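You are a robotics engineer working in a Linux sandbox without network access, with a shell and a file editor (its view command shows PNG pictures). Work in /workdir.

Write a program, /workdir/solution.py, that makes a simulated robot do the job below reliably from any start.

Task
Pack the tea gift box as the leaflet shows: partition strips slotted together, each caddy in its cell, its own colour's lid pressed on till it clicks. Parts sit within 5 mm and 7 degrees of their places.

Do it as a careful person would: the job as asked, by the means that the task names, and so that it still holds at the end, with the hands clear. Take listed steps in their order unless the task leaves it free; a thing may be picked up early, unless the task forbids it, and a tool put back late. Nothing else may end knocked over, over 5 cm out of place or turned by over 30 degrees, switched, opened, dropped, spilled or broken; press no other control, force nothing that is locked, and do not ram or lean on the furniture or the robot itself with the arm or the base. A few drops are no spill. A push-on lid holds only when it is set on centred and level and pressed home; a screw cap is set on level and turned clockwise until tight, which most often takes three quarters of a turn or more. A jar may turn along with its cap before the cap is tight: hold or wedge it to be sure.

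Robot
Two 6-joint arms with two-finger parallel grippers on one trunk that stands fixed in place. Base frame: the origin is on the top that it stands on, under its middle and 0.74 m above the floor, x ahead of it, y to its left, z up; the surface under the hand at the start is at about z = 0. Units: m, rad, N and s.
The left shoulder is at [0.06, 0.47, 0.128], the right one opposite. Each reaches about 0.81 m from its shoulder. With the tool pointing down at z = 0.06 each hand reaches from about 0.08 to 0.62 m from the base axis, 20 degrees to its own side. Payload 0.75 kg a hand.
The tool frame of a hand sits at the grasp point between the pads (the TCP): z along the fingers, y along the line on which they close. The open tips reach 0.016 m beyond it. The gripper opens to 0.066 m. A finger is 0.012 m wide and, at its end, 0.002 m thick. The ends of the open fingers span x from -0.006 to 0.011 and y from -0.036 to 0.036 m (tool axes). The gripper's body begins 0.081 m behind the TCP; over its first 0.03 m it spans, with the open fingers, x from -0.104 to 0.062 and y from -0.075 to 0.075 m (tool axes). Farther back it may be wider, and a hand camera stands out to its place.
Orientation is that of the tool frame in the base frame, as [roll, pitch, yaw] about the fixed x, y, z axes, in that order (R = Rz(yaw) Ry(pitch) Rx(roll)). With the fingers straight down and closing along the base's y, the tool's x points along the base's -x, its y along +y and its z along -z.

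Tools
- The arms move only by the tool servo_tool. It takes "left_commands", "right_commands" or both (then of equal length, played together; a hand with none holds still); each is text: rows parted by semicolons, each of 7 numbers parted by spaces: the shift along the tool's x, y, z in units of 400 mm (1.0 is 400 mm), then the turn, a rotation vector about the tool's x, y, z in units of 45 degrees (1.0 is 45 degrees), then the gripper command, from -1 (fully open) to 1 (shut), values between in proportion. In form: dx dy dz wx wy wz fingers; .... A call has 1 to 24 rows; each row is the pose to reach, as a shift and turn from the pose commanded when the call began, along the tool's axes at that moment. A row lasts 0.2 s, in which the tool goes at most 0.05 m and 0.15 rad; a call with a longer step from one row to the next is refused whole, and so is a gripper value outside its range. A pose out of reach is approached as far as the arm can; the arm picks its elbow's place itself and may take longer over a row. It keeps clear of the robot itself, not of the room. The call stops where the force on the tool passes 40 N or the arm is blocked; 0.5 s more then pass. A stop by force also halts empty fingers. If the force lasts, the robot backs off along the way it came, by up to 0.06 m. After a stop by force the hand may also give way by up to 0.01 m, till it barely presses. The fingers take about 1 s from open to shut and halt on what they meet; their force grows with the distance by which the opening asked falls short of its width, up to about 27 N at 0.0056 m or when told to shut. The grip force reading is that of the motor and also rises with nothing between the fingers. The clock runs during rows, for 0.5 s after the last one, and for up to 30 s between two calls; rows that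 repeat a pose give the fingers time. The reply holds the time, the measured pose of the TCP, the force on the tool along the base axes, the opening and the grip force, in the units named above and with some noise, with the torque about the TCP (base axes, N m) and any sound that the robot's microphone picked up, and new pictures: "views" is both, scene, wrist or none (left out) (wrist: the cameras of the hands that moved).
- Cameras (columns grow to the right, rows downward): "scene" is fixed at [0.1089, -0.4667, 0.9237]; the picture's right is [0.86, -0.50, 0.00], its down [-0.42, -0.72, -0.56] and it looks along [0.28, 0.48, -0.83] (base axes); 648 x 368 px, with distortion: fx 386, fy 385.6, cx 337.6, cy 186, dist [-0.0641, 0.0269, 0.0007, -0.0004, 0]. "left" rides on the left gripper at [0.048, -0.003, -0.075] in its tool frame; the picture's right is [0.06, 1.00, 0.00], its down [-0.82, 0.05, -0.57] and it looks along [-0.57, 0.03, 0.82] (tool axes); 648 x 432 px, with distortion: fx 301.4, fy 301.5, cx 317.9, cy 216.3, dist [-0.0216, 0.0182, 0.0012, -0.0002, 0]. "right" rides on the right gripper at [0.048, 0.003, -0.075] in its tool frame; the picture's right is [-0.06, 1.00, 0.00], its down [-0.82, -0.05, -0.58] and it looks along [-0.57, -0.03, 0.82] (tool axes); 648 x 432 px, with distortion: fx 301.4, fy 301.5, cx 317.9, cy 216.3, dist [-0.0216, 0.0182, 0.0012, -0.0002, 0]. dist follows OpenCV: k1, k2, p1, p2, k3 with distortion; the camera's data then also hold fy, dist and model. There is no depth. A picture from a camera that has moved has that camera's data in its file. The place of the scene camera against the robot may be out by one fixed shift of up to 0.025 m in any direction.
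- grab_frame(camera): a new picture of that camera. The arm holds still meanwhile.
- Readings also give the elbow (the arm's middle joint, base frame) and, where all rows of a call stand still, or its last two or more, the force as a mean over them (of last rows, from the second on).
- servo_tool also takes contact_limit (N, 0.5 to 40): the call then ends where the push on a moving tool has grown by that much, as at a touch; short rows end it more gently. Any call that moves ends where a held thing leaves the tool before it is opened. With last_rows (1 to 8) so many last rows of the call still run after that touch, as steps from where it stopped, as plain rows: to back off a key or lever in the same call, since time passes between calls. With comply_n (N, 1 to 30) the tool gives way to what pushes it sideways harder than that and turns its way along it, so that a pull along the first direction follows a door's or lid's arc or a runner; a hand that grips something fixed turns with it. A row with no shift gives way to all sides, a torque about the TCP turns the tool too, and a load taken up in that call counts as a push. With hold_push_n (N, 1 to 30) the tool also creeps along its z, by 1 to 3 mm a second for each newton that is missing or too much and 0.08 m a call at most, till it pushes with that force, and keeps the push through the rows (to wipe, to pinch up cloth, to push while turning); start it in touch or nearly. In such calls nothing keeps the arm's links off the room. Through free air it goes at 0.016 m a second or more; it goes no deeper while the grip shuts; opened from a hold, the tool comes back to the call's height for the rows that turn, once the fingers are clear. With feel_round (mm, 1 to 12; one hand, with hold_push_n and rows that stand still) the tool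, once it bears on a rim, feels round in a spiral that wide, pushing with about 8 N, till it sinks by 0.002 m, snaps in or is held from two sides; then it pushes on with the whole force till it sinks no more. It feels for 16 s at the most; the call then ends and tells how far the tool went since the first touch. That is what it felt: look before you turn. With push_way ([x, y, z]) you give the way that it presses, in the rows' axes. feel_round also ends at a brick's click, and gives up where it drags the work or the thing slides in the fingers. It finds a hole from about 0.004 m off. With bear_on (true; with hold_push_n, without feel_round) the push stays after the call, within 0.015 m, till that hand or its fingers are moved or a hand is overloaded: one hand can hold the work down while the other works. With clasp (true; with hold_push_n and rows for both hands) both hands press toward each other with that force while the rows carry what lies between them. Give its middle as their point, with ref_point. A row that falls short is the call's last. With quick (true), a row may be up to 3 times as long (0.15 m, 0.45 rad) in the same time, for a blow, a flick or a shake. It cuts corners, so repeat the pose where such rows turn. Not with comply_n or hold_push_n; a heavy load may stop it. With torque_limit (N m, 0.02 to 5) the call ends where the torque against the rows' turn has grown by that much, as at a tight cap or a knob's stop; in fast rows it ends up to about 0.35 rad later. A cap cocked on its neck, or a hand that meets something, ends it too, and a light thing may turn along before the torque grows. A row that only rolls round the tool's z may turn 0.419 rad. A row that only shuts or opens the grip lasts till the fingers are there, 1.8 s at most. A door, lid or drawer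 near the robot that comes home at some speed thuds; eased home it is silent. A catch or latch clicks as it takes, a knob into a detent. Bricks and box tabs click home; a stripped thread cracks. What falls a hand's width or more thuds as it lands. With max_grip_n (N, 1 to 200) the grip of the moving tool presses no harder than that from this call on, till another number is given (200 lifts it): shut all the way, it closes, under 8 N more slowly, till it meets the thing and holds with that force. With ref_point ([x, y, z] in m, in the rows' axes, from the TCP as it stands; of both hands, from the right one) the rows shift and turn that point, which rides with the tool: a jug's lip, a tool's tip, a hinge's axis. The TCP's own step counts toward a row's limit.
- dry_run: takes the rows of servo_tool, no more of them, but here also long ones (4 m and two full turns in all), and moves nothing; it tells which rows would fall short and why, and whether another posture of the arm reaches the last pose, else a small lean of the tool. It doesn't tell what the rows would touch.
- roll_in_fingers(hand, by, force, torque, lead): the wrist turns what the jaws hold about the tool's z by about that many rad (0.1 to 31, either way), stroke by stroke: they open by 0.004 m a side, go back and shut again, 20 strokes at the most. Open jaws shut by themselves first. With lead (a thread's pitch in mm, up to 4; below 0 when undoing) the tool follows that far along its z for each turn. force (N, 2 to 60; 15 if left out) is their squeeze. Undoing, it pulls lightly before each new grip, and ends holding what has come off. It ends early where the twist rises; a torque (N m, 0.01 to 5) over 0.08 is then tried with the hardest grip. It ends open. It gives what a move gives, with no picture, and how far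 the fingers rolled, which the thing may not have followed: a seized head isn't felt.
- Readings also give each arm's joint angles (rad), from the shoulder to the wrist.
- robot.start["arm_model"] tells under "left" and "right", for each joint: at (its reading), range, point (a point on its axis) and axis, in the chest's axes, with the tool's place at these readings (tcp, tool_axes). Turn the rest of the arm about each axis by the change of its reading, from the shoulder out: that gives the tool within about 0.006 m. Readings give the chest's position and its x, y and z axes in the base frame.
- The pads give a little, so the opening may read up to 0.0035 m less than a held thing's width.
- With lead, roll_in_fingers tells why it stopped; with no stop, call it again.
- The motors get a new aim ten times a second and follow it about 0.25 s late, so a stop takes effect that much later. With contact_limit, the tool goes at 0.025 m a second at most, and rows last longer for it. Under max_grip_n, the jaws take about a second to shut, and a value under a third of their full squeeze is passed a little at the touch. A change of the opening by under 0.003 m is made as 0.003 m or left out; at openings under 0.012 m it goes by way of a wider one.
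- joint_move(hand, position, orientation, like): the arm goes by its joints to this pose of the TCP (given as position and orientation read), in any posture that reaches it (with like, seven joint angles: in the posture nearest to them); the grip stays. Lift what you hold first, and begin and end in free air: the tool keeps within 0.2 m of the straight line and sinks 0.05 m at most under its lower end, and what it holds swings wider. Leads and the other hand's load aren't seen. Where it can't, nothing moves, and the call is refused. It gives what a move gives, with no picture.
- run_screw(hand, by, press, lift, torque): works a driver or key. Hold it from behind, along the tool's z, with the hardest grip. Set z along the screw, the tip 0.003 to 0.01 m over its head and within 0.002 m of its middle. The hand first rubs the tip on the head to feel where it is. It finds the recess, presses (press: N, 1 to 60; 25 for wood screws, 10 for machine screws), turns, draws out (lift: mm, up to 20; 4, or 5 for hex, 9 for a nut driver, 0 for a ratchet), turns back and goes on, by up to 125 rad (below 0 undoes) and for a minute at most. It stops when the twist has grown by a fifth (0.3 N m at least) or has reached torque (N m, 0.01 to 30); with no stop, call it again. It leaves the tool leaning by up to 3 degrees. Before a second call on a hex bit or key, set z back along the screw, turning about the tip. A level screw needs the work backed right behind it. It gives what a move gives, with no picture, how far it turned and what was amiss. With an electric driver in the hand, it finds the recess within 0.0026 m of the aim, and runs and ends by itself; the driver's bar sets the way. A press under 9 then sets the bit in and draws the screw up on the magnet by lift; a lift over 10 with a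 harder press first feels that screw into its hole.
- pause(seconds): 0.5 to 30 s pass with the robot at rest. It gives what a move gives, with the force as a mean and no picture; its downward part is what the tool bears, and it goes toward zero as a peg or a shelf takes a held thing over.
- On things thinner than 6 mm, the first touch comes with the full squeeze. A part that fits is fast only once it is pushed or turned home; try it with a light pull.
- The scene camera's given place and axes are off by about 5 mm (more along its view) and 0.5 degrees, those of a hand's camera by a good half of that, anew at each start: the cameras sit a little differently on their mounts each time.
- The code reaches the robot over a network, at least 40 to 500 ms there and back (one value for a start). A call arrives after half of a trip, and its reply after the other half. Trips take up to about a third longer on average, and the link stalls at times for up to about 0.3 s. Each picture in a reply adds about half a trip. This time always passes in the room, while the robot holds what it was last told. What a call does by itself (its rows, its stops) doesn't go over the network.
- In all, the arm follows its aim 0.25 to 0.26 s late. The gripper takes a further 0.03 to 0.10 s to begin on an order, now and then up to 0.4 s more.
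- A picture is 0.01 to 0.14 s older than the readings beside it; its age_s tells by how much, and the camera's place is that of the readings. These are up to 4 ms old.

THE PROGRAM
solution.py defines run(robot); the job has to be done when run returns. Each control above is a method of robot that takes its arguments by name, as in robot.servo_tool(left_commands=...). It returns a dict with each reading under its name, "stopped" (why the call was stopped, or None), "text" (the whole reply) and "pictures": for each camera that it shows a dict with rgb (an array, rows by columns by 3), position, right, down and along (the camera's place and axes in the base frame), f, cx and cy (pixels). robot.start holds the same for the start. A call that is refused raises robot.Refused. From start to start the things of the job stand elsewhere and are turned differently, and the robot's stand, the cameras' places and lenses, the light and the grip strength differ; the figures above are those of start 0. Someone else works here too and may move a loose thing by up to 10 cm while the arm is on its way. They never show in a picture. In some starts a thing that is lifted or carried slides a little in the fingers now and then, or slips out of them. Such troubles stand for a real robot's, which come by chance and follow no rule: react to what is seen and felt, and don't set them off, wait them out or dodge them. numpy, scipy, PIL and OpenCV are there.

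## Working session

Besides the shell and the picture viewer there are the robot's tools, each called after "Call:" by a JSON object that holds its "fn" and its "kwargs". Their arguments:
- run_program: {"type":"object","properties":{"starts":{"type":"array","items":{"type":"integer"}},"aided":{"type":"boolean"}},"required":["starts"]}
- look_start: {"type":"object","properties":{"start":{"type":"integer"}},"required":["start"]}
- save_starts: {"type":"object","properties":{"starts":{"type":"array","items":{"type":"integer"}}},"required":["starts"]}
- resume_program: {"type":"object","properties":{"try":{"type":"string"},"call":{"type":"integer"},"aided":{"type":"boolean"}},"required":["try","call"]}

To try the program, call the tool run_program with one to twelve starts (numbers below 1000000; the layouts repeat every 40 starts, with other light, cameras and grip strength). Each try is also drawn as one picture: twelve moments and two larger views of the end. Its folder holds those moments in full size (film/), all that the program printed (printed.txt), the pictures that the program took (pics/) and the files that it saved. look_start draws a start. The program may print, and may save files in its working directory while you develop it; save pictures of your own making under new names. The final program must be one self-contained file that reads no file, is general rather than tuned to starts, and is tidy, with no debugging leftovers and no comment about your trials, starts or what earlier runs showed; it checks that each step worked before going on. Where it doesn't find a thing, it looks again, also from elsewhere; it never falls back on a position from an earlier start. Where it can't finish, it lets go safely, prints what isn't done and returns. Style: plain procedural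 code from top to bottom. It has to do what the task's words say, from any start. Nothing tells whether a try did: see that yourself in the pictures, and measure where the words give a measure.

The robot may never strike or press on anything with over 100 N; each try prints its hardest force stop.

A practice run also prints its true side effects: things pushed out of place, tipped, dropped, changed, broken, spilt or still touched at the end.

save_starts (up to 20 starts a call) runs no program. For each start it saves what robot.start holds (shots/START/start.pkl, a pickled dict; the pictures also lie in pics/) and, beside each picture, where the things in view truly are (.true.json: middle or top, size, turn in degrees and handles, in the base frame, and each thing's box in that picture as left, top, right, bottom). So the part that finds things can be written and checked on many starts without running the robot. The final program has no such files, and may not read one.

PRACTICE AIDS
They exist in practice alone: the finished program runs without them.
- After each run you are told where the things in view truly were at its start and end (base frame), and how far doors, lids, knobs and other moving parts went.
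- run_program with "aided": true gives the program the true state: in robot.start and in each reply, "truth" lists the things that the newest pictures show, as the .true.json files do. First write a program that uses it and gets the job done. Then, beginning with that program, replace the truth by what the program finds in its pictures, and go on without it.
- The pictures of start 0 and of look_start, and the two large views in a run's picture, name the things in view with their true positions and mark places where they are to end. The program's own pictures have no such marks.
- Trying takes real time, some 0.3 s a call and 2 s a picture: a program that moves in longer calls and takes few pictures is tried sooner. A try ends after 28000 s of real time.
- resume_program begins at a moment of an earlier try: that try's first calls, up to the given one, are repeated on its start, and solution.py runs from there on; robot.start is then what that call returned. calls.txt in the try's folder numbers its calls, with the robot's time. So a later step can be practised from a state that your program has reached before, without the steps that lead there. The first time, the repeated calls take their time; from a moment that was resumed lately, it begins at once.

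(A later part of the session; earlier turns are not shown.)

Call:
{"fn": "run_program", "kwargs": {"starts": [13,14,34,0,1,2,3,4,5,7,10,12], "aided": true}}

```text
start 13: the program ran to its end; ended at 1218 s after 690 calls; force stops 0; side effects: none; picture: runs/024_start13/film.png
truly, at the start (base frame, m): long partition strip middle [0.497, -0.05, 0.031], turned -90.0 degrees; short partition strip middle [0.234, -0.05, 0.031], turned -90.0 degrees; short partition strip middle [0.272, -0.05, 0.031], turned -90.0 degrees; short partition strip middle [0.31, -0.05, 0.031], turned -90.0 degrees; tea caddy middle [0.486, 0.303, 0.043], turned -138.0 degrees; tea caddy middle [0.234, 0.084, 0.043], turned -48.0 degrees; tea caddy middle [0.34, 0.199, 0.043], turned 167.0 degrees; tea caddy middle [0.467, 0.116, 0.043], turned 24.0 degrees; tea caddy middle [0.493, 0.221, 0.043], turned -62.0 degrees; tea caddy middle [0.362, 0.126, 0.043], turned 24.0 degrees; tea caddy middle [0.168, 0.261, 0.023], turned -91.0 degrees; tea caddy middle [0.174, 0.215, 0.035], turned -170.0 degrees; red caddy lid middle [0.372, -0.22, 0.016], turned -90.0 degrees; orange caddy lid middle [0.226, -0.166, 0.016], turned -14.0 degrees; yellow caddy lid middle [0.133, -0.333, 0.008], turned 23.0 degrees; green caddy lid middle [0.419, -0.358, 0.016], turned -156.0 degrees
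truly, at the end (base frame, m): long partition strip middle [0.397, -0.051, 0.035], turned -90.0 degrees; short partition strip middle [0.397, -0.106, 0.035], turned 178.0 degrees; short partition strip middle [0.397, 0.002, 0.035], turned 0.0 degrees; short partition strip middle [0.397, -0.05, 0.035], turned 180.0 degrees; tea caddy middle [0.423, 0.029, 0.047], turned -168.0 degrees; tea caddy middle [0.424, -0.024, 0.047], turned -62.0 degrees; tea caddy middle [0.426, -0.077, 0.047], turned 77.0 degrees; tea caddy middle [0.423, -0.132, 0.047], turned 9.0 degrees; tea caddy middle [0.37, 0.029, 0.047], turned -17.0 degrees; tea caddy middle [0.371, -0.023, 0.047], turned 9.0 degrees; tea caddy middle [0.369, -0.076, 0.047], turned 153.0 degrees; tea caddy middle [0.371, -0.131, 0.047], turned 174.0 degrees; red caddy lid middle [0.423, 0.029, 0.079], turned -45.0 degrees; orange caddy lid middle [0.424, -0.024, 0.079], turned 31.0 degrees; yellow caddy lid middle [0.426, -0.077, 0.078], turned 157.0 degrees; green caddy lid middle [0.423, -0.132, 0.078], turned -36.0 degrees
yellow lid: it does not sit right

start 14: the program ran to its end; ended at 2047 s after 1211 calls; force stops 0; side effects: none; picture: runs/024_start14/film.png
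truly, at the start (base frame, m): long partition strip middle [0.447, 0.0, 0.031], turned -90.0 degrees; short partition strip middle [0.184, 0.0, 0.031], turned -90.0 degrees; short partition strip middle [0.222, 0.0, 0.031], turned -90.0 degrees; short partition strip middle [0.26, 0.0, 0.031], turned -90.0 degrees; tea caddy middle [0.322, 0.257, 0.043], turned 95.0 degrees; tea caddy middle [0.23, 0.203, 0.043], turned -116.0 degrees; tea caddy middle [0.526, 0.253, 0.023], turned 82.0 degrees; tea caddy middle [0.402, 0.17, 0.043], turned -102.0 degrees; tea caddy middle [0.405, 0.319, 0.043], turned 60.0 degrees; tea caddy middle [0.329, 0.178, 0.043], turned 143.0 degrees; tea caddy middle [0.192, 0.431, 0.023], turned -177.0 degrees; tea caddy middle [0.102, 0.252, 0.023], turned -88.0 degrees; red caddy lid middle [0.322, -0.17, 0.016], turned -90.0 degrees; orange caddy lid middle [0.233, -0.133, 0.016], turned 54.0 degrees; yellow caddy lid middle [0.172, -0.214, 0.016], turned -155.0 degrees; green caddy lid middle [0.359, -0.269, 0.016], turned 111.0 degrees
truly, at the end (base frame, m): long partition strip middle [0.353, 0.001, 0.035], turned -89.0 degrees; short partition strip middle [0.354, -0.053, 0.035], turned 170.0 degrees; short partition strip middle [0.352, 0.055, 0.035], turned 1.0 degrees; short partition strip middle [0.353, 0.002, 0.035], turned 177.0 degrees; tea caddy middle [0.379, 0.081, 0.047], turned 67.0 degrees; tea caddy middle [0.379, 0.027, 0.047], turned -114.0 degrees; tea caddy middle [0.38, -0.026, 0.047], turned 71.0 degrees; tea caddy middle [0.382, -0.082, 0.047], turned -131.0 degrees; tea caddy middle [0.325, 0.08, 0.047], turned 48.0 degrees; tea caddy middle [0.325, 0.028, 0.047], turned -125.0 degrees; tea caddy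 middle [0.327, -0.022, 0.047], turned 19.0 degrees; tea caddy middle [0.326, -0.081, 0.047], turned 144.0 degrees; red caddy lid middle [0.378, 0.081, 0.079], turned -43.0 degrees; orange caddy lid middle [0.379, 0.027, 0.078], turned 12.0 degrees; yellow caddy lid middle [0.38, -0.026, 0.078], turned 150.0 degrees; green caddy lid middle [0.382, -0.082, 0.078], turned 111.0 degrees
purple caddy: something has been moved
black caddy: it does not sit right
black caddy: it does not sit right
black lid: it does not go in
black lid: it does not go in
black lid: it does not go in
black lid: it does not go in
black lid: it does not go in
black lid: it does not go in

start 34: the program ran to its end; ended at 1379 s after 742 calls; force stops 0; side effects: none; picture: runs/024_start34/film.png
truly, at the start (base frame, m): long partition strip middle [0.497, -0.05, 0.031], turned -90.0 degrees; short partition strip middle [0.234, -0.05, 0.031], turned -90.0 degrees; short partition strip middle [0.272, -0.05, 0.031], turned -90.0 degrees; short partition strip middle [0.31, -0.05, 0.031], turned -90.0 degrees; tea caddy middle [0.45, 0.283, 0.043], turned 69.0 degrees; tea caddy middle [0.164, 0.106, 0.023], turned -93.0 degrees; tea caddy middle [0.474, 0.205, 0.043], turned -133.0 degrees; tea caddy middle [0.49, 0.116, 0.043], turned -85.0 degrees; tea caddy middle [0.346, 0.381, 0.023], turned 1.0 degrees; tea caddy middle [0.372, 0.12, 0.043], turned -78.0 degrees; tea caddy middle [0.254, 0.308, 0.043], turned -59.0 degrees; tea caddy middle [0.167, 0.206, 0.023], turned 83.0 degrees; red caddy lid middle [0.372, -0.22, 0.016], turned -90.0 degrees; orange caddy lid middle [0.198, -0.345, 0.012], turned -1.0 degrees; yellow caddy lid middle [0.211, -0.238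, 0.015], turned 21.0 degrees; green caddy lid middle [0.474, -0.318, 0.016], turned -5.0 degrees
truly, at the end (base frame, m): long partition strip middle [0.4, -0.052, 0.035], turned -90.0 degrees; short partition strip middle [0.4, -0.106, 0.035], turned -180.0 degrees; short partition strip middle [0.4, 0.001, 0.035], turned 0.0 degrees; short partition strip middle [0.4, -0.053, 0.035], turned -179.0 degrees; tea caddy middle [0.428, 0.029, 0.047], turned 55.0 degrees; tea caddy middle [0.425, -0.026, 0.047], turned -100.0 degrees; tea caddy middle [0.426, -0.079, 0.047], turned -132.0 degrees; tea caddy middle [0.425, -0.133, 0.047], turned -39.0 degrees; tea caddy middle [0.372, 0.028, 0.047], turned -156.0 degrees; tea caddy middle [0.371, -0.024, 0.047], turned -47.0 degrees; tea caddy middle [0.373, -0.079, 0.047], turned -131.0 degrees; tea caddy middle [0.373, -0.134, 0.047], turned -24.0 degrees; red caddy lid middle [0.428, 0.029, 0.079], turned -45.0 degrees; orange caddy lid middle [0.425, -0.026, 0.078], turned -152.0 degrees; yellow caddy lid middle [0.427, -0.079, 0.079], turned -55.0 degrees; green caddy lid middle [0.425, -0.133, 0.078], turned 129.0 degrees
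blue lid: it does not sit right

start 0: the program ran to its end; ended at 1201 s after 720 calls; force stops 0; side effects: none; picture: runs/024_start0/film.png
truly, at the start (base frame, m): long partition strip middle [0.497, -0.05, 0.031], turned -90.0 degrees; short partition strip middle [0.234, -0.05, 0.031], turned -90.0 degrees; short partition strip middle [0.272, -0.05, 0.031], turned -90.0 degrees; short partition strip middle [0.31, -0.05, 0.031], turned -90.0 degrees; tea caddy middle [0.546, 0.212, 0.039], turned 67.0 degrees; tea caddy middle [0.25, 0.132, 0.043], turned 33.0 degrees; tea caddy middle [0.396, 0.265, 0.043], turned -111.0 degrees; tea caddy middle [0.474, 0.118, 0.043], turned -110.0 degrees; tea caddy middle [0.479, 0.288, 0.043], turned 65.0 degrees; tea caddy middle [0.372, 0.12, 0.043], turned -78.0 degrees; tea caddy middle [0.245, 0.289, 0.043], turned 71.0 degrees; tea caddy middle [0.166, 0.366, 0.035], turned 159.0 degrees; red caddy lid middle [0.372, -0.22, 0.016], turned -90.0 degrees; orange caddy lid middle [0.257, -0.301, 0.016], turned 14.0 degrees; green caddy lid middle [0.462, -0.387, 0.016], turned -55.0 degrees; white caddy lid middle [0.16, -0.168, 0.008], turned 2.0 degrees
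truly, at the end (base frame, m): long partition strip middle [0.402, -0.051, 0.035], turned -90.0 degrees; short partition strip middle [0.402, -0.104, 0.035], turned -179.0 degrees; short partition strip middle [0.402, 0.004, 0.035], turned -1.0 degrees; short partition strip middle [0.403, -0.05, 0.035], turned -180.0 degrees; tea caddy middle [0.428, 0.031, 0.047], turned 20.0 degrees; tea caddy middle [0.428, -0.024, 0.047], turned 17.0 degrees; tea caddy middle [0.43, -0.077, 0.047], turned -172.0 degrees; tea caddy middle [0.43, -0.13, 0.047], turned -125.0 degrees; tea caddy middle [0.376, 0.03, 0.047], turned 94.0 degrees; tea caddy middle [0.375, -0.024, 0.047], turned -108.0 degrees; tea caddy middle [0.376, -0.078, 0.047], turned 41.0 degrees; tea caddy middle [0.376, -0.131, 0.047], turned 159.0 degrees; red caddy lid middle [0.428, 0.031, 0.078], turned -45.0 degrees; orange caddy lid middle [0.428, -0.023, 0.079], turned 14.0 degrees; yellow caddy lid middle [0.43, -0.077, 0.078], turned 18.0 degrees; green caddy lid middle [0.43, -0.13, 0.079], turned 79.0 degrees
yellow lid: it does not sit right
black caddy: it is not where it was

start 1: the program ran to its end; ended at 1212 s after 680 calls; force stops 0; side effects: none; picture: runs/024_start1/film.png
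truly, at the start (base frame, m): long partition strip middle [0.497, -0.05, 0.031], turned -90.0 degrees; short partition strip middle [0.234, -0.05, 0.031], turned -90.0 degrees; short partition strip middle [0.272, -0.05, 0.031], turned -90.0 degrees; short partition strip middle [0.31, -0.05, 0.031], turned -90.0 degrees; tea caddy middle [0.355, 0.193, 0.043], turned 21.0 degrees; tea caddy middle [0.192, 0.129, 0.038], turned -10.0 degrees; tea caddy middle [0.402, 0.296, 0.043], turned 69.0 degrees; tea caddy middle [0.474, 0.134, 0.043], turned -84.0 degrees; tea caddy middle [0.515, 0.209, 0.043], turned -114.0 degrees; tea caddy middle [0.372, 0.12, 0.043], turned -78.0 degrees; tea caddy middle [0.099, 0.197, 0.035], turned 62.0 degrees; tea caddy middle [0.255, 0.366, 0.035], turned -135.0 degrees; red caddy lid middle [0.369, -0.235, 0.016], turned 93.0 degrees; orange caddy lid middle [0.224, -0.389, 0.016], turned 111.0 degrees; green caddy lid middle [0.454, -0.329, 0.016], turned -143.0 degrees; white caddy lid middle [0.115, -0.153, 0.008], turned 9.0 degrees
truly, at the end (base frame, m): long partition strip middle [0.4, -0.05, 0.035], turned -90.0 degrees; short partition strip middle [0.401, -0.103, 0.035], turned 179.0 degrees; short partition strip middle [0.4, 0.003, 0.035], turned -1.0 degrees; short partition strip middle [0.401, -0.05, 0.035], turned -180.0 degrees; tea caddy middle [0.427, 0.028, 0.047], turned 36.0 degrees; tea caddy middle [0.427, -0.023, 0.047], turned 111.0 degrees; tea caddy middle [0.429, -0.076, 0.047], turned 10.0 degrees; tea caddy middle [0.427, -0.13, 0.047], turned -159.0 degrees; tea caddy middle [0.372, 0.03, 0.047], turned -113.0 degrees; tea caddy middle [0.373, -0.023, 0.047], turned -62.0 degrees; tea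 caddy middle [0.374, -0.076, 0.047], turned 47.0 degrees; tea caddy middle [0.375, -0.129, 0.047], turned 159.0 degrees; red caddy lid middle [0.427, 0.028, 0.078], turned 94.0 degrees; orange caddy lid middle [0.427, -0.023, 0.078], turned 141.0 degrees; yellow caddy lid middle [0.429, -0.076, 0.079], turned 165.0 degrees; green caddy lid middle [0.427, -0.13, 0.078], turned -98.0 degrees
black caddy: it is not where it was
black lid: it does not sit right

start 2: the program ran to its end; ended at 1204 s after 668 calls; force stops 0; side effects: none; picture: runs/024_start2/film.png
truly, at the start (base frame, m): long partition strip middle [0.497, -0.05, 0.031], turned -90.0 degrees; short partition strip middle [0.234, -0.05, 0.031], turned -90.0 degrees; short partition strip middle [0.272, -0.05, 0.031], turned -90.0 degrees; short partition strip middle [0.31, -0.05, 0.031], turned -90.0 degrees; tea caddy middle [0.372, 0.196, 0.043], turned -102.0 degrees; tea caddy middle [0.175, 0.115, 0.023], turned -93.0 degrees; tea caddy middle [0.375, 0.305, 0.043], turned -81.0 degrees; tea caddy middle [0.452, 0.12, 0.043], turned -102.0 degrees; tea caddy middle [0.49, 0.19, 0.043], turned -26.0 degrees; tea caddy middle [0.372, 0.12, 0.043], turned -78.0 degrees; tea caddy middle [0.284, 0.212, 0.043], turned -124.0 degrees; tea caddy middle [0.276, 0.365, 0.035], turned 85.0 degrees; red caddy lid middle [0.372, -0.22, 0.016], turned -90.0 degrees; orange caddy lid middle [0.265, -0.387, 0.016], turned -169.0 degrees; yellow caddy lid middle [0.214, -0.28, 0.015], turned -160.0 degrees; green caddy lid middle [0.479, -0.283, 0.016], turned -89.0 degrees
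truly, at the end (base frame, m): long partition strip middle [0.397, -0.049, 0.035], turned -91.0 degrees; short partition strip middle [0.396, -0.103, 0.035], turned 180.0 degrees; short partition strip middle [0.397, 0.004, 0.035], turned -1.0 degrees; short partition strip middle [0.397, -0.05, 0.035], turned 179.0 degrees; tea caddy middle [0.427, 0.031, 0.047], turned -103.0 degrees; tea caddy middle [0.425, -0.024, 0.047], turned 81.0 degrees; tea caddy middle [0.425, -0.076, 0.047], turned -126.0 degrees; tea caddy middle [0.423, -0.131, 0.047], turned -12.0 degrees; tea caddy middle [0.371, 0.032, 0.047], turned -161.0 degrees; tea caddy middle [0.369, -0.022, 0.047], turned -123.0 degrees; tea caddy middle [0.369, -0.076, 0.047], turned -170.0 degrees; tea caddy middle [0.369, -0.129, 0.047], turned 25.0 degrees; red caddy lid middle [0.427, 0.031, 0.078], turned -16.0 degrees; orange caddy lid middle [0.425, -0.024, 0.078], turned -170.0 degrees; yellow caddy lid middle [0.425, -0.076, 0.078], turned 122.0 degrees; green caddy lid middle [0.423, -0.131, 0.079], turned -135.0 degrees

start 3: the program ran to its end; ended at 1120 s after 665 calls; force stops 0; side effects: none; picture: runs/024_start3/film.png
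truly, at the start (base frame, m): long partition strip middle [0.497, -0.05, 0.031], turned -90.0 degrees; short partition strip middle [0.234, -0.05, 0.031], turned -90.0 degrees; short partition strip middle [0.272, -0.05, 0.031], turned -90.0 degrees; short partition strip middle [0.31, -0.05, 0.031], turned -90.0 degrees; tea caddy middle [0.372, 0.196, 0.043], turned -102.0 degrees; tea caddy middle [0.166, 0.11, 0.035], turned 90.0 degrees; tea caddy middle [0.416, 0.298, 0.043], turned 17.0 degrees; tea caddy middle [0.444, 0.136, 0.043], turned -148.0 degrees; tea caddy middle [0.456, 0.215, 0.043], turned 138.0 degrees; tea caddy middle [0.372, 0.12, 0.043], turned -78.0 degrees; tea caddy middle [0.195, 0.311, 0.039], turned 109.0 degrees; tea caddy middle [0.115, 0.187, 0.035], turned 81.0 degrees; red caddy lid middle [0.372, -0.22, 0.016], turned -90.0 degrees; orange caddy lid middle [0.199, -0.275, 0.013], turned 118.0 degrees; yellow caddy lid middle [0.198, -0.356, 0.012], turned 15.0 degrees; green caddy lid middle [0.378, -0.417, 0.016], turned 156.0 degrees
truly, at the end (base frame, m): long partition strip middle [0.403, -0.051, 0.035], turned -90.0 degrees; short partition strip middle [0.403, -0.105, 0.035], turned -180.0 degrees; short partition strip middle [0.402, 0.002, 0.035], turned 0.0 degrees; short partition strip middle [0.403, -0.052, 0.035], turned -180.0 degrees; tea caddy middle [0.429, 0.031, 0.047], turned -117.0 degrees; tea caddy middle [0.428, -0.026, 0.047], turned 45.0 degrees; tea caddy middle [0.428, -0.078, 0.047], turned -43.0 degrees; tea caddy middle [0.43, -0.132, 0.047], turned -88.0 degrees; tea caddy middle [0.377, 0.031, 0.047], turned -177.0 degrees; tea caddy middle [0.378, -0.025, 0.047], turned -63.0 degrees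; tea caddy middle [0.375, -0.078, 0.047], turned 50.0 degrees; tea caddy middle [0.374, -0.131, 0.047], turned 65.0 degrees; red caddy lid middle [0.429, 0.031, 0.079], turned -45.0 degrees; orange caddy lid middle [0.428, -0.026, 0.078], turned 14.0 degrees; yellow caddy lid middle [0.428, -0.078, 0.078], turned -135.0 degrees; green caddy lid middle [0.43, -0.132, 0.078], turned -69.0 degrees
green caddy: it is not where it was

start 4: the program ran to its end; ended at 1426 s after 832 calls; force stops 0; side effects: none; picture: runs/024_start4/film.png
truly, at the start (base frame, m): long partition strip middle [0.497, 0.0, 0.031], turned -90.0 degrees; short partition strip middle [0.234, 0.0, 0.031], turned -90.0 degrees; short partition strip middle [0.272, 0.0, 0.031], turned -90.0 degrees; short partition strip middle [0.31, 0.0, 0.031], turned -90.0 degrees; tea caddy middle [0.46, 0.339, 0.043], turned -68.0 degrees; tea caddy middle [0.218, 0.154, 0.043], turned 106.0 degrees; tea caddy middle [0.461, 0.246, 0.043], turned -104.0 degrees; tea caddy middle [0.452, 0.17, 0.043], turned -102.0 degrees; tea caddy middle [0.582, 0.258, 0.023], turned 90.0 degrees; tea caddy middle [0.377, 0.198, 0.043], turned 89.0 degrees; tea caddy middle [0.242, 0.316, 0.043], turned -79.0 degrees; tea caddy middle [0.292, 0.246, 0.043], turned -90.0 degrees; red caddy lid middle [0.372, -0.17, 0.016], turned -90.0 degrees; orange caddy lid middle [0.226, -0.144, 0.016], turned -108.0 degrees; yellow caddy lid middle [0.261, -0.264, 0.016], turned -43.0 degrees; green caddy lid middle [0.485, -0.235, 0.016], turned -94.0 degrees
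truly, at the end (base frame, m): long partition strip middle [0.398, -0.002, 0.035], turned -90.0 degrees; short partition strip middle [0.398, -0.056, 0.035], turned 180.0 degrees; short partition strip middle [0.399, -0.002, 0.035], turned 0.0 degrees; tea caddy middle [0.427, 0.079, 0.047], turned -68.0 degrees; tea caddy middle [0.425, 0.023, 0.047], turned 77.0 degrees; tea caddy middle [0.426, -0.03, 0.047], turned -136.0 degrees; tea caddy middle [0.427, -0.081, 0.047], turned -57.0 degrees; tea caddy middle [0.373, 0.08, 0.047], turned -46.0 degrees; tea caddy middle [0.373, 0.025, 0.047], turned 73.0 degrees; tea caddy middle [0.372, -0.029, 0.047], turned -123.0 degrees; tea caddy middle [0.372, -0.083, 0.047], turned -136.0 degrees; red caddy lid middle [0.427, 0.079, 0.078], turned -121.0 degrees; orange caddy lid middle [0.425, 0.023, 0.078], turned -120.0 degrees; yellow caddy lid middle [0.426, -0.03, 0.078], turned 0.0 degrees; green caddy lid middle [0.427, -0.081, 0.078], turned -49.0 degrees; white caddy lid middle [0.373, 0.08, 0.078], turned 52.0 degrees
orange lid: it does not sit right
white caddy: it slipped out of the fingers
white caddy: it has been moved
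white caddy: it slipped out of the fingers

start 5: the program ran to its end; ended at 1162 s after 736 calls; force stops 0; side effects: none; picture: runs/024_start5/film.png
truly, at the start (base frame, m): long partition strip middle [0.497, 0.05, 0.031], turned -90.0 degrees; short partition strip middle [0.234, 0.05, 0.031], turned -90.0 degrees; short partition strip middle [0.272, 0.05, 0.031], turned -90.0 degrees; short partition strip middle [0.31, 0.05, 0.031], turned -90.0 degrees; tea caddy middle [0.359, 0.365, 0.043], turned 171.0 degrees; tea caddy middle [0.163, 0.252, 0.023], turned 84.0 degrees; tea caddy middle [0.445, 0.406, 0.043], turned -53.0 degrees; tea caddy middle [0.454, 0.251, 0.043], turned -5.0 degrees; tea caddy middle [0.578, 0.309, 0.023], turned -89.0 degrees; tea caddy middle [0.376, 0.244, 0.043], turned 118.0 degrees; tea caddy middle [0.289, 0.312, 0.043], turned 69.0 degrees; tea caddy middle [0.157, 0.349, 0.035], turned 56.0 degrees; red caddy lid middle [0.372, -0.12, 0.016], turned -90.0 degrees; orange caddy lid middle [0.253, -0.192, 0.016], turned 47.0 degrees; yellow caddy lid middle [0.26, -0.049, 0.016], turned 82.0 degrees; green caddy lid middle [0.442, -0.249, 0.016], turned 91.0 degrees
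truly, at the end (base frame, m): long partition strip middle [0.402, 0.05, 0.035], turned -90.0 degrees; short partition strip middle [0.402, -0.004, 0.035], turned 0.0 degrees; short partition strip middle [0.402, 0.104, 0.035], turned 0.0 degrees; short partition strip middle [0.402, 0.05, 0.035], turned -1.0 degrees; tea caddy middle [0.428, 0.132, 0.047], turned 81.0 degrees; tea caddy middle [0.43, 0.075, 0.047], turned -60.0 degrees; tea caddy middle [0.429, 0.022, 0.047], turned -97.0 degrees; tea caddy middle [0.43, -0.03, 0.047], turned -65.0 degrees; tea caddy middle [0.375, 0.132, 0.047], turned 35.0 degrees; tea caddy middle [0.374, 0.076, 0.047], turned 70.0 degrees; tea caddy middle [0.375, 0.023, 0.047], turned 159.0 degrees; tea caddy middle [0.373, -0.03, 0.047], turned -18.0 degrees; red caddy lid middle [0.428, 0.132, 0.078], turned -74.0 degrees; orange caddy lid middle [0.43, 0.074, 0.079], turned 16.0 degrees; yellow caddy lid middle [0.429, 0.022, 0.078], turned 52.0 degrees; green caddy lid middle [0.43, -0.03, 0.078], turned 107.0 degrees
blue caddy: it is not where it was

start 7: the program ran to its end; ended at 1056 s after 645 calls; force stops 0; side effects: none; picture: runs/024_start7/film.png
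truly, at the start (base frame, m): long partition strip middle [0.447, 0.0, 0.031], turned -90.0 degrees; short partition strip middle [0.184, 0.0, 0.031], turned -90.0 degrees; short partition strip middle [0.222, 0.0, 0.031], turned -90.0 degrees; short partition strip middle [0.26, 0.0, 0.031], turned -90.0 degrees; tea caddy middle [0.305, 0.238, 0.043], turned 164.0 degrees; tea caddy middle [0.148, 0.181, 0.039], turned -145.0 degrees; tea caddy middle [0.383, 0.357, 0.043], turned 101.0 degrees; tea caddy middle [0.428, 0.179, 0.043], turned -110.0 degrees; tea caddy middle [0.454, 0.267, 0.043], turned -100.0 degrees; tea caddy middle [0.322, 0.17, 0.043], turned -78.0 degrees; tea caddy middle [0.183, 0.262, 0.043], turned 98.0 degrees; tea caddy middle [0.124, 0.336, 0.023], turned 93.0 degrees; red caddy lid middle [0.331, -0.158, 0.016], turned 83.0 degrees; orange caddy lid middle [0.227, -0.353, 0.016], turned 87.0 degrees; yellow caddy lid middle [0.241, -0.148, 0.016], turned 12.0 degrees; green caddy lid middle [0.349, -0.389, 0.014], turned -165.0 degrees
truly, at the end (base frame, m): long partition strip middle [0.348, -0.001, 0.035], turned -91.0 degrees; short partition strip middle [0.347, -0.055, 0.035], turned 180.0 degrees; short partition strip middle [0.348, -0.002, 0.035], turned -1.0 degrees; tea caddy middle [0.374, -0.03, 0.047], turned 26.0 degrees; tea caddy middle [0.374, -0.084, 0.047], turned -110.0 degrees; tea caddy middle [0.322, 0.081, 0.047], turned -115.0 degrees; tea caddy middle [0.321, 0.027, 0.047], turned 12.0 degrees; tea caddy middle [0.321, -0.029, 0.047], turned 113.0 degrees; tea caddy middle [0.319, -0.081, 0.047], turned -43.0 degrees; red caddy lid middle [0.375, 0.079, 0.079], turned 112.0 degrees; orange caddy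 lid middle [0.375, 0.026, 0.078], turned 132.0 degrees; yellow caddy lid middle [0.374, -0.03, 0.078], turned -4.0 degrees; green caddy lid middle [0.374, -0.084, 0.078], turned -16.0 degrees; white caddy lid middle [0.322, 0.081, 0.079], turned 118.0 degrees; blue caddy lid middle [0.321, 0.027, 0.078], turned 0.0 degrees; purple caddy lid middle [0.321, -0.029, 0.078], turned 30.0 degrees
orange caddy: it is not where it was
white lid: something has been moved

start 10: the program ran to its end; ended at 1450 s after 749 calls; force stops 0; side effects: none; picture: runs/024_start10/film.png
truly, at the start (base frame, m): long partition strip middle [0.497, 0.0, 0.031], turned -90.0 degrees; short partition strip middle [0.234, 0.0, 0.031], turned -90.0 degrees; short partition strip middle [0.272, 0.0, 0.031], turned -90.0 degrees; short partition strip middle [0.31, 0.0, 0.031], turned -90.0 degrees; tea caddy middle [0.372, 0.246, 0.043], turned -102.0 degrees; tea caddy middle [0.292, 0.17, 0.043], turned -90.0 degrees; tea caddy middle [0.461, 0.311, 0.043], turned 10.0 degrees; tea caddy middle [0.478, 0.166, 0.043], turned -146.0 degrees; tea caddy middle [0.359, 0.313, 0.043], turned -77.0 degrees; tea caddy middle [0.372, 0.17, 0.043], turned -78.0 degrees; tea caddy middle [0.282, 0.357, 0.043], turned 5.0 degrees; tea caddy middle [0.192, 0.294, 0.035], turned 53.0 degrees; red caddy lid middle [0.338, -0.189, 0.016], turned 74.0 degrees; orange caddy lid middle [0.203, -0.306, 0.013], turned 89.0 degrees; yellow caddy lid middle [0.302, -0.392, 0.013], turned 62.0 degrees; green caddy lid middle [0.438, -0.265, 0.016], turned -71.0 degrees
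truly, at the end (base frame, m): long partition strip middle [0.398, -0.001, 0.035], turned -90.0 degrees; short partition strip middle [0.399, -0.055, 0.035], turned 180.0 degrees; short partition strip middle [0.398, 0.052, 0.035], turned 1.0 degrees; short partition strip middle [0.399, -0.001, 0.035], turned -1.0 degrees; tea caddy middle [0.426, 0.08, 0.047], turned -56.0 degrees; tea caddy middle [0.424, 0.026, 0.047], turned -138.0 degrees; tea caddy middle [0.425, -0.029, 0.047], turned -6.0 degrees; tea caddy middle [0.425, -0.082, 0.047], turned -116.0 degrees; tea caddy middle [0.371, 0.078, 0.047], turned -92.0 degrees; tea caddy middle [0.371, 0.024, 0.047], turned 13.0 degrees; tea caddy middle [0.371, -0.029, 0.047], turned -55.0 degrees; tea caddy middle [0.373, -0.081, 0.047], turned -53.0 degrees; red caddy lid middle [0.426, 0.08, 0.079], turned 45.0 degrees; orange caddy lid middle [0.424, 0.026, 0.078], turned -93.0 degrees; yellow caddy lid middle [0.425, -0.029, 0.078], turned -161.0 degrees; green caddy lid middle [0.425, -0.082, 0.078], turned 64.0 degrees
orange caddy: it is not where it was
orange lid: it does not sit right
black caddy: it is not where it was
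black caddy: something has been moved
black caddy: no hand can take it there

start 12: the program ran to its end; ended at 1627 s after 825 calls; force stops 0; side effects: none; picture: runs/024_start12/film.png
truly, at the start (base frame, m): long partition strip middle [0.497, 0.0, 0.031], turned -90.0 degrees; short partition strip middle [0.234, 0.0, 0.031], turned -90.0 degrees; short partition strip middle [0.272, 0.0, 0.031], turned -90.0 degrees; short partition strip middle [0.31, 0.0, 0.031], turned -90.0 degrees; tea caddy middle [0.358, 0.286, 0.043], turned -50.0 degrees; tea caddy middle [0.159, 0.14, 0.035], turned -74.0 degrees; tea caddy middle [0.432, 0.364, 0.043], turned 132.0 degrees; tea caddy middle [0.485, 0.209, 0.043], turned -7.0 degrees; tea caddy middle [0.58, 0.286, 0.023], turned 98.0 degrees; tea caddy middle [0.372, 0.17, 0.043], turned -78.0 degrees; tea caddy middle [0.24, 0.338, 0.043], turned 77.0 degrees; tea caddy middle [0.166, 0.244, 0.035], turned 5.0 degrees; red caddy lid middle [0.372, -0.17, 0.016], turned -90.0 degrees; orange caddy lid middle [0.223, -0.388, 0.013], turned 58.0 degrees; yellow caddy lid middle [0.069, -0.085, 0.008], turned 70.0 degrees; green caddy lid middle [0.481, -0.345, 0.016], turned 66.0 degrees
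truly, at the end (base frame, m): long partition strip middle [0.399, -0.001, 0.035], turned -90.0 degrees; short partition strip middle [0.399, -0.055, 0.035], turned -180.0 degrees; short partition strip middle [0.399, 0.052, 0.035], turned 0.0 degrees; short partition strip middle [0.399, -0.002, 0.035], turned -1.0 degrees; tea caddy middle [0.428, 0.079, 0.047], turned -50.0 degrees; tea caddy middle [0.427, 0.024, 0.047], turned -55.0 degrees; tea caddy middle [0.426, -0.028, 0.047], turned 86.0 degrees; tea caddy middle [0.426, -0.08, 0.047], turned 24.0 degrees; tea caddy middle [0.373, 0.078, 0.047], turned -25.0 degrees; tea caddy middle [0.372, 0.025, 0.047], turned -93.0 degrees; tea caddy middle [0.373, -0.029, 0.047], turned 76.0 degrees; tea caddy middle [0.374, -0.08, 0.047], turned 22.0 degrees; red caddy lid middle [0.428, 0.079, 0.078], turned -120.0 degrees; orange caddy lid middle [0.427, 0.024, 0.078], turned -120.0 degrees; yellow caddy lid middle [0.426, -0.028, 0.078], turned 10.0 degrees; green caddy lid middle [0.426, -0.08, 0.078], turned 173.0 degrees
white caddy: it slipped out of the fingers
purple caddy: it slipped out of the fingers
white lid: it is not where it was
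white lid: something has been moved
```

```bash
cd /workdir/dev; cat st.py; python st.py 024 | cut -c1-260 | head -120
```

```text
import sys,glob,re
for d in sorted(glob.glob(f'/workdir/runs/{sys.argv[1]}_start*'),key=lambda d:int(d.split('start')[-1])):
    try: T=open(d+'/log.txt').read().split('\n')
    except Exception: continue
    ev=[];cur=''
    for l in T:
        m=re.match(r'\[(\d+)\] (\w+) ?(.*)',l)
        if not m: continue
        k,w,rest=m.groups()
        if w=='STEP': p=rest.split(); cur=p[0]+':'+(p[1][0]+p[2][:3])
        elif w=='TROUBLE': ev.append(f'{cur}@{k} {rest[:28]}')
        elif w=='JAM': ev.append(f'{cur}@{k} J{float(rest):.0f}')
        elif w=='STOP': ev.append(f'{cur}@{k} STOP'+(' left' if 'left the' in rest else ' force' if 'force' in rest else ' reach' if 'reach' in rest else rest[:50]))
        elif w in('moved','gone','SLID','FIX','CRASH'): ev.append(f'{cur}@{k} {w} {rest[:14]}')
        elif w=='DONE': ev.append(f'DONE {k} {rest}')
    ev=[e for i,e in enumerate(ev) if not i or re.sub(r'@\d+','',e)!=re.sub(r'@\d+','',ev[i-1])]
    print(d.split('/')[-1],'|',' | '.join(ev), '' if ev and ev[-1].startswith('DONE') else '| LAST '+cur)
024_start0 | 10:lyel@370 it does not sit right | 15:cbla@533 it is not where it was | DONE 718 t 1.2e+03 cpu 76.1 
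024_start1 | 15:cbla@498 it is not where it was | 19:lbla@661 it does not sit right | DONE 678 t 1.21e+03 cpu 58.7 
024_start2 | DONE 666 t 1.2e+03 cpu 70.8 
024_start3 | 7:cgre@228 it is not where it was | DONE 663 t 1.12e+03 cpu 62.4 
024_start4 | 1:sstr@65 J28 | 9:lora@338 it does not sit right | 11:lgre@413 J9 | 12:cwhi@501 STOP left | 12:cwhi@501 it slipped out of the finger | 12:cwhi@531 it has been moved | 12:cwhi@543 STOP left | 12:cwhi@543 it slipped out of the finger | DONE 830 t 1.
024_start5 | 13:cblu@463 it is not where it was | 18:lpur@683 J10 | DONE 734 t 1.16e+03 cpu 71.5 
024_start7 | 5:cora@151 it is not where it was | 9:lora@261 moved lid white 0.5  | 16:lwhi@505 something has been moved | 18:lpur@585 J10 | DONE 643 t 1.05e+03 cpu 56 
024_start10 | 5:cora@151 it is not where it was | 9:lora@333 it does not sit right | 15:cbla@524 it is not where it was | 15:cbla@534 something has been moved | 15:cbla@536 no hand can take it there | DONE 747 t 1.45e+03 cpu 86.5 
024_start12 | 12:cwhi@466 STOP left | 12:cwhi@466 it slipped out of the finger | 14:cpur@575 STOP left | 14:cpur@575 it slipped out of the finger | 16:lwhi@673 it is not where it was | 16:lwhi@687 something has been moved | DONE 823 t 1.62e+03 cpu 100 
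024_start13 | 10:lyel@337 it does not sit right | DONE 688 t 1.21e+03 cpu 67.7 
024_start14 | 14:cpur@482 something has been moved | 15:cbla@578 J17 | 15:cbla@585 J36 | 15:cbla@596 it does not sit right | 19:lbla@768 J9 | 19:lbla@781 J10 | 19:lbla@819 it does not go in | 19:lbla@853 J11 | 19:lbla@866 J10 | 19:lbla@892 J9 | 19:lbla@897 J10
024_start34 | 17:lblu@644 it does not sit right | DONE 740 t 1.37e+03 cpu 78.8 
```

```bash
cd /workdir/dev; cat lg.py; python lg.py 024_start14 545 800 box | cut -c1-220; grep -h "leaflet\|calibrated" /workdir/runs/024_start*/log.txt | cut -c1-100 | paste - - - 
```

```text
import sys,re,glob
d=glob.glob(f'/workdir/runs/{sys.argv[1]}')[0]
for l in open(d+'/log.txt'):
    m=re.match(r'\[(\d+)\] (\w+)',l)
    if m and int(sys.argv[2])<=int(m.group(1))<=int(sys.argv[3]) and m.group(2) not in ('GRIP','box')+tuple(sys.argv[4:]): print(re.sub(' +',' ',l.rstrip())[:170])
[546] grip 68 0.721 0.806 [ 0.6 0.2 0.4 -0.1 0.2 0.1] [ 0.6 0.2 1. -0.1 1. 0.1]
[554] hover 7 [-1.3 3.5 -6.6 0.6 0.6 -0. ] [-4. 4. -9. 1. 1. 0.5]
[555] down [ -1.3 3.6 -10.4 0.7 0.7 -0. ] 29.8 [-4. 4. -9.]
[557] plan caddy black right (-150,100,76 h75 l20 r0) (-26,-81,81 h45 l20 r-0)
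[559] sight True [ 0.1 -0.2 0.1] 96 0.583 0.505 [ 2.2 1.3 0.2 -0.1 0.1 -0.1]
[560] sight True [ 0. -0.2 0.1] 82 0.451 0.381 [ 0.9 -0.3 -0. 0.3 0.2 -0.8]
[562] hover 1 [0.4 0. 0.7 0.2 0. 0.1] [ 1.6 -0.2 1.4 0.1 -0.2 0.1]
[566] down [-1.8 0.1 -0.8 0.2 0.2 0.3] 4.9 [-0.7 0.7 -1.6]
[567] width 0.0445 28.4
[570] grip 93 0.323 0.44 [ 0.4 0.1 -0. -0.1 0.2 0. ] [ 3. -0. -2.9 -0. -2.7 0. ]
[570] put True [-0.1 -0.6 0.6 0.1 -0. -0.1]
[573] hover 2 [ 0.3 0.6 0.4 0.2 0.1 -0.3] [-1. 1.7 0.6 -0. -0.1 0.3]
[578] down [ -2. -2.1 -17.4 -1.3 0.3 0.3] 12.1 [-2.7 -2.6 -8.6]
[578] JAM 17.4
[580] grip 94 0.138 0.554 [ 3.8 -0.2 -3.6 0.1 4.1 -0. ] [ 2.4 -0.2 -2.9 0.1 4.1 -0. ]
[580] put True [-0.1 0.2 -0.1 -0. 0. -0. ]
[583] hover 2 [ 0.5 -0.5 -1.3 -0.3 -0.1 -0.2] [ 1.1 1.2 -0.3 -0.1 -0.2 -0. ]
[585] down [ -2.6 -2. -35.6 -0.7 0.8 0.3] 14.8 [-1.4 0.3 -2.9]
[585] JAM 35.6
[587] grip 91 0.593 0.571 [ 0.2 -0.1 -0.1 0.1 0.3 -0. ] [ 0. -0.1 -0.1 0. 0.5 -0. ]
[587] put True [ 0. 0.1 -0.2 -0. -0. -0. ]
[589] hover 1 [ 0. -0.5 -1.8 -0.3 0. 0.2] [ 0. 1. -0. -0.1 -0.1 -0.1]
[593] down [-1.4 -0.1 -1.2 -0.2 0.1 0.1] 7.6 [-1.4 0.7 -1.2]
[596] sight True [-0.3 0.2 -0. ] 89 0.539 0.462 [ 4. 5.1 0. -0.2 -0.2 0.1]
[596] TROUBLE it does not sit right
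[596] plan caddy black right (-28,-78,80 h135 l-0 r0) (-32,-83,80 h135 l-0 r-0)
[597] sight True [-0. 0.6 0.3] 77 0.247 0.207 [ 1.7 -0.4 0. -0. 0.1 -0.2]
[598] sight True [0.1 0. 0.3] 91 0.385 0.33 [ 1.3 -0.5 -0. 0. 0.1 -0.2]
[600] hover 1 [-0.3 0.5 -0.7 0.1 -0.1 -0.1] [-0.4 0.8 -1.5 0.1 -0.1 -0.2]
[603] down [-0.1 0.4 0.2 0.1 -0.1 0.1] 4.6 [-1.7 1.3 -1.7]
[604] width 0.0444 29
[607] grip 91 0.0769 0.387 [-2.4 0.1 1.5 -0. -5.4 -0. ] [-0.3 0. 1.5 -0. -5.4 -0. ]
[607] put True [ 0.1 -0.3 0.2 0.1 0. -0. ]
[610] hover 2 [ 0.1 -0.6 0.3 -0.1 -0. 0.1] [-0.2 0.3 -1.3 -0.1 0.1 0.2]
[614] down [0.3 0.5 0. 0. 0.1 0.1] 5.3 [-0.2 0.4 -1.1]
[617] sight True [ 0.2 -0.1 0.1] 82 0.39 0.33 [-2.7 -6.2 0. -0.1 0.1 -0. ]
[617] TROUBLE it does not sit right
[617] plan caddy black right (-28,-89,80 h45 l-0 r0) (-26,-88,80 h-45 l0 r0)
[618] sight True [0.1 0.3 0.2] 73 0.438 0.364 [-1.7 -3.7 -0. 0.3 -0. -0.2]
[619] sight True [0.2 0.2 0.5] 67 0.299 0.244 [ 1.4 1. 0. 0.1 -0. -0.2]
[623] hover 3 [ 0.1 -0.4 1.5 -0.3 -0.1 0.2] [-1.3 0.5 0.6 -0. -0.1 0.2]
[626] down [ 0.6 -1. -0.5 -0.1 -0. 0.3] 4.2 [-2.4 0.4 -1.7]
[627] width 0.0445 29
[630] grip 92 0.196 0.462 [-5.5 -0.4 -2.6 0.3 -5.8 0. ] [-3.3 -0.2 -2.4 0.3 -5.8 0. ]
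[630] put True [0.2 0.2 0.2 0. 0.1 0. ]
[632] hover 1 [-0.1 -0.2 -0.4 -0.2 -0.1 -0.4] [-0.4 -0.1 0. -0.2 -0.1 -0.2]
[639] down [ 1.9 -3.1 -2.5 -0.3 0.1 -0.3] 15.3 [ 3. -4. -9.]
[642] sight True [0.2 0.2 0.2] 96 0.5 0.432 [-0.8 1. 0. -0.3 -0.3 0. ]
[642] STEP 16 lid white t 1.14e+03 cpu 82.6
[642] plan lid white right (-196,-343,27 h-140 l19 r11) (-30,75,94 h45 l28 r-0)
[643] sight True [ 0.1 -0.1 -0.1] 62 0.984 0.634 [-0. -0.6 0. 0.1 0. 0.1]
[645] sight False [0. 0. 0.] 56 0.982 0.775 [ 0.6 1. 1.4 1.7 -0.8 1.2]
[646] sight False [0. 0. 0.] 56 0.982 0.775 [ 0. 0.2 -0.5 -0.1 -0.3 -0.1]
[648] hover 1 [-0. -0.3 -0.3 -0.1 0. -0.3] [-0. -0.5 -0.5 -0.2 0.1 -0. ]
[650] down [-0.1 1.7 0.2 0.2 0.1 -0. ] 4.7 [-0.1 1. -0.4]
[651] width 0.0459 29.1
[655] grip 43 0.744 1 [ 1.7 -0.2 1. 0.1 1.7 -0. ] [ 1.6 -0.2 1.1 0.1 1.7 -0. ]
[655] put True [-0.1 0. -0.1 -0. 0. -0. ]
[657] hover 1 [-0.3 0.1 -0.9 -0. 0.4 -0.2] [ 0. 0.7 0.6 -0. 0.1 -0. ]
[660] down [ 0.3 -0.3 -0.2 -0.2 -0.1 0.1] 4.5 [ 1.5 0.3 -1.1]
[663] sight True [ 0. -0.1 -0.1] 56 0.839 0.662 [ 0.2 0.5 0.1 -0. 0. 0. ]
[669] hover 4 [-0.3 -0.4 0. 0. 0.2 -0.2] [ 1. 0.2 0.4 0.1 -0.2 0. ]
[673] down [-0.7 0.6 -1.4 -0. 0.1 -0.1] -0.1 [-1.4 1.7 -3.3]
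[674] press 8 11.5 [-0.4 1.2 -0.4 0.5 0.1 -0.1]
[675] press 12 16.7 [ 0.1 1.3 0. 0.9 0.3 -0.2]
[676] press 16 20.1 [0.3 1.1 0.8 1.2 0.1 0.1] snap
[679] sight True [-0.1 0.1 -0. ] 56 0.768 0.606 [-1.3 -1.7 0. 0. 0. -0. ]
[679] STEP 17 lid blue t 1.21e+03 cpu 83.7
[679] plan lid blue right (-65,-354,29 h60 l10 r-0) (-28,22,93 h45 l10 r-0)
[680] sight True [0. 0.1 0. ] 75 0.84 0.7 [0.2 0.4 0.1 0.1 0.1 0. ]
[681] sight True [0.1 0.1 0.2] 56 0.929 0.732 [ 0.2 0. 0.3 0. -0. 0. ]
[682] sight True [ 0.2 -0.2 0. ] 56 1 0.789 [-0.1 -0.2 0.2 0. 0. -0. ]
[684] hover 1 [-0.1 0.2 -0.3 0.1 0.1 0.2] [-1.4 -0.6 0.2 -0. -0.1 -0. ]
[686] down [ 0.7 0.2 -0.4 0.1 0.1 -0.1] 4.8 [-0.5 -0.3 0.3]
[687] width 0.0462 28.8
[690] grip 43 0.628 0.953 [ 1. -0.1 2.5 0. 0.9 -0. ] [ 0.9 -0.1 2.5 0. 0.9 -0. ]
[690] put True [ 0.2 0.2 0.3 0. -0.1 -0. ]
[695] hover 4 [ 0.1 -0.3 0.6 0.1 -0.1 0. ] [ 1.3 0.5 -0.7 -0.1 0.1 0.1]
[697] down [ 0.5 -0.7 -0.4 -0.3 -0.1 -0.2] 5.9 [ 2.2 -0.4 -1.2]
[700] sight True [0. 0.1 0. ] 56 0.714 0.563 [-0.1 0.7 0.1 0. -0. -0. ]
[709] hover 7 [ 0.5 0.6 1.4 0.1 -0.1 0.1] [ 0.8 0.2 1.6 -0. -0. 0. ]
[710] down [ 0.2 0.9 -1.1 0. -0.1 -0. ] 4.2 [0.9 0.8 0.8]
[711] press 8 6.9 [ 0.4 1.1 -0.1 0.2 -0.5 -0. ]
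[712] press 12 16.5 [ 0.1 0.9 0.4 0.5 -0.4 -0. ]
[713] press 16 20.2 [ 0.3 1.2 1.2 0.6 -0.5 -0. ] snap
[716] sight True [ 0.1 -0. -0. ] 56 0.732 0.577 [-0.4 -0.7 -0.1 0. 0. 0. ]
[716] STEP 18 lid purple t 1.27e+03 cpu 85.1
[716] plan lid purple right (68,-157,29 h60 l10 r-0) (-27,-33,93 h45 l10 r-0)
[717] sight True [ 0.1 -0.2 0. ] 90 0.678 0.581 [0.4 4.6 0.1 0.2 0.1 0.1]
[718] sight True [ 0.2 -0.5 0.2] 56 0.946 0.746 [-0. -0.1 0.2 0. -0. 0. ]
[719] sight True [-0.1 -0.2 0.1] 56 1 0.789 [-0.1 -0. 0.4 0.1 -0. 0. ]
[721] hover 1 [-0.3 0.6 0.2 -0.2 0.4 -0. ] [-1.3 1.8 -0.4 -0.1 0.1 -0.1]
[723] down [-0.2 0.1 -0.1 -0. 0.1 -0.2] 5.7 [-0.9 0.6 -0.5]
[724] width 0.046 28.7
[727] grip 43 0.558 0.818 [ 0.1 -0.1 2.6 -0. -2.2 0. ] [ 0.3 -0.1 2.6 -0. -2.2 0. ]
[727] put True [ 0. 0. 0.1 -0. -0. -0. ]
[734] hover 6 [ 0.1 -0.3 -2.5 0.1 0.1 -0.1] [-1.5 1.4 -1.2 0. 0.2 -0. ]
[736] down [ 0.6 -0.7 -0.3 -0.1 -0. -0.1] 6.6 [-0.6 0.3 -1.6]
[739] sight True [0. 0.3 0. ] 56 0.714 0.563 [-0.3 1.2 0.2 0. -0. -0. ]
[744] hover 3 [ 0. 0.3 0.1 -0.1 -0. 0.1] [-1.6 0.4 0.3 0.1 0. 0. ]
[746] down [-0.8 0.1 -0.4 -0.1 0. 0.1] 4.2 [-2.6 0.5 -0.9]
[747] press 8 10.7 [-0.4 0.6 0.5 -0.2 0.2 0.1]
[748] press 12 20 [-0.1 1.1 1. 0.1 0.2 0.1] snap
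[751] sight True [0.1 0.3 0.2] 56 0.625 0.493 [-0.7 -1.2 0. 0. 0. 0. ]
[751] STEP 19 lid black t 1.32e+03 cpu 86.4
[751] plan lid black right (61,-361,28 h-15 l0 r0) (-31,-82,92 h135 l-0 r-0)
[752] sight True [0.4 0.3 0.7] 81 0.333 0.281 [-2.8 -5.3 0. 0.2 -0.2 0.7]
[754] sight True [ 0.1 0.2 -0.2] 56 0.982 0.775 [-0. 0.2 0.1 -0.1 0. -0. ]
[755] sight True [0. 0.7 0.6] 56 0.946 0.721 [-0.1 0. 0.2 0. -0. 0. ]
[757] hover 1 [-0.4 -0.1 -0.3 -0.1 0.1 -0.1] [-1.6 0.9 0.4 -0. 0.2 -0.1]
[759] down [-0.4 -0.4 -0.4 -0. 0. -0.3] 3.9 [-1.4 -0.2 0.4]
[760] width 0.0449 28.9
[764] grip 44 0.955 0.932 [ 0.7 -0.2 -0.3 0. 0. -0. ] [ 0.8 -0.2 -0.6 0. -0.1 -0. ]
[764] put True [ 0.2 -0.2 -0. 0. 0. 0. ]
[766] hover 1 [-0.2 -0.2 -0.3 0. 0.2 -0.1] [-0.3 -0.1 0.1 0. 0.2 -0.1]
[768] down [ 0. -0.9 -9.5 -0.4 0.1 0.1] 11.9 [-0.2 -1.3 -4.9]
[768] JAM 9.45
[770] grip 44 0.932 0.909 [ 0. -0. -0.2 -0. -0. -0. ] [ 0.1 -0. -0.3 -0. 0. -0. ]
[770] put True [ 0. -0.2 0. 0. 0. 0. ]
[778] hover 7 [ 0.1 -0.4 -1. -0.1 -0.3 -0.2] [ 0.7 -0.2 0.2 0.1 -0.3 -0.1]
[781] down [-2.1 -1.1 -9.6 -0.7 0.5 0.1] 14.7 [-3.3 -2.1 -7.7]
[781] JAM 9.59
[783] grip 44 0.886 0.886 [ 0. 0. -0.2 -0. -0.1 0. ] [ 0.1 0.1 -0.3 -0. -0.1 0. ]
[783] put True [-0.1 -0.1 0.1 0.1 0.1 0. ]
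[787] hover 3 [ 0. -0.5 -0. -0. 0. -0.1] [-0.9 -1.6 0.6 -0.1 -0. -0. ]
[789] down [-1. -1.8 -9.9 -0.3 0.3 -0.1] 11.5 [-2.1 -4. -4.9]
[789] JAM 9.87
[791] grip 44 0.955 0.977 [ 0. -0.1 0. -0. -0. -0. ] [ 0.1 -0.1 0.2 -0. -1.1 -0. ]
[791] put True [ 0. -0.3 -0.1 0. 0. 0. ]
[799] hover 7 [-0.4 -0.3 -1.2 -0.2 0.2 -0.2] [-0.4 -0.1 -1.8 -0.3 0.3 -0.1]
[18] calibrated left 13	[32] calibrated right 13	[32] leaflet 0.67 redorayelgrewhiblupurbla -0.0887
[18] calibrated left 13	[32] calibrated right 13	[32] leaflet 0.804 redorayelgrewhiblupurbla -0.00075
[18] calibrated left 13	[32] calibrated right 13	[32] leaflet 0.811 redorayelgrewhiblupurbla -0.00075
[18] calibrated left 13	[32] calibrated right 13	[32] leaflet 0.79 redorayelgrewhiblupurbla -0.00075
[18] calibrated left 12	[32] calibrated right 13	[32] leaflet 0.63 redorayelgrewhiblupurbla -0.0187
[18] calibrated left 13	[32] calibrated right 13	[32] leaflet 0.832 redorayelgrewhiblupurbla -0.00075
[18] calibrated left 12	[32] calibrated right 13	[32] leaflet 0.731 redorayelgrewhiblupurbla -0.0167
[18] calibrated left 13	[32] calibrated right 13	[32] leaflet 0.669 redorayelgrewhiblupurbla -0.00075
[18] calibrated left 12	[32] calibrated right 13	[32] leaflet 0.796 redorayelgrewhiblupurbla -0.00075
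[18] calibrated left 13	[32] calibrated right 13	[32] leaflet 0.762 redorayelgrewhiblupurbla -0.115
[18] calibrated left 13	[32] calibrated right 13	[32] leaflet 0.828 redorayelgrewhiblupurbla -0.00075
[18] calibrated left 13	[32] calibrated right 13	[32] leaflet 0.62 redorayelgrewhiblupurbla 0.00125
```

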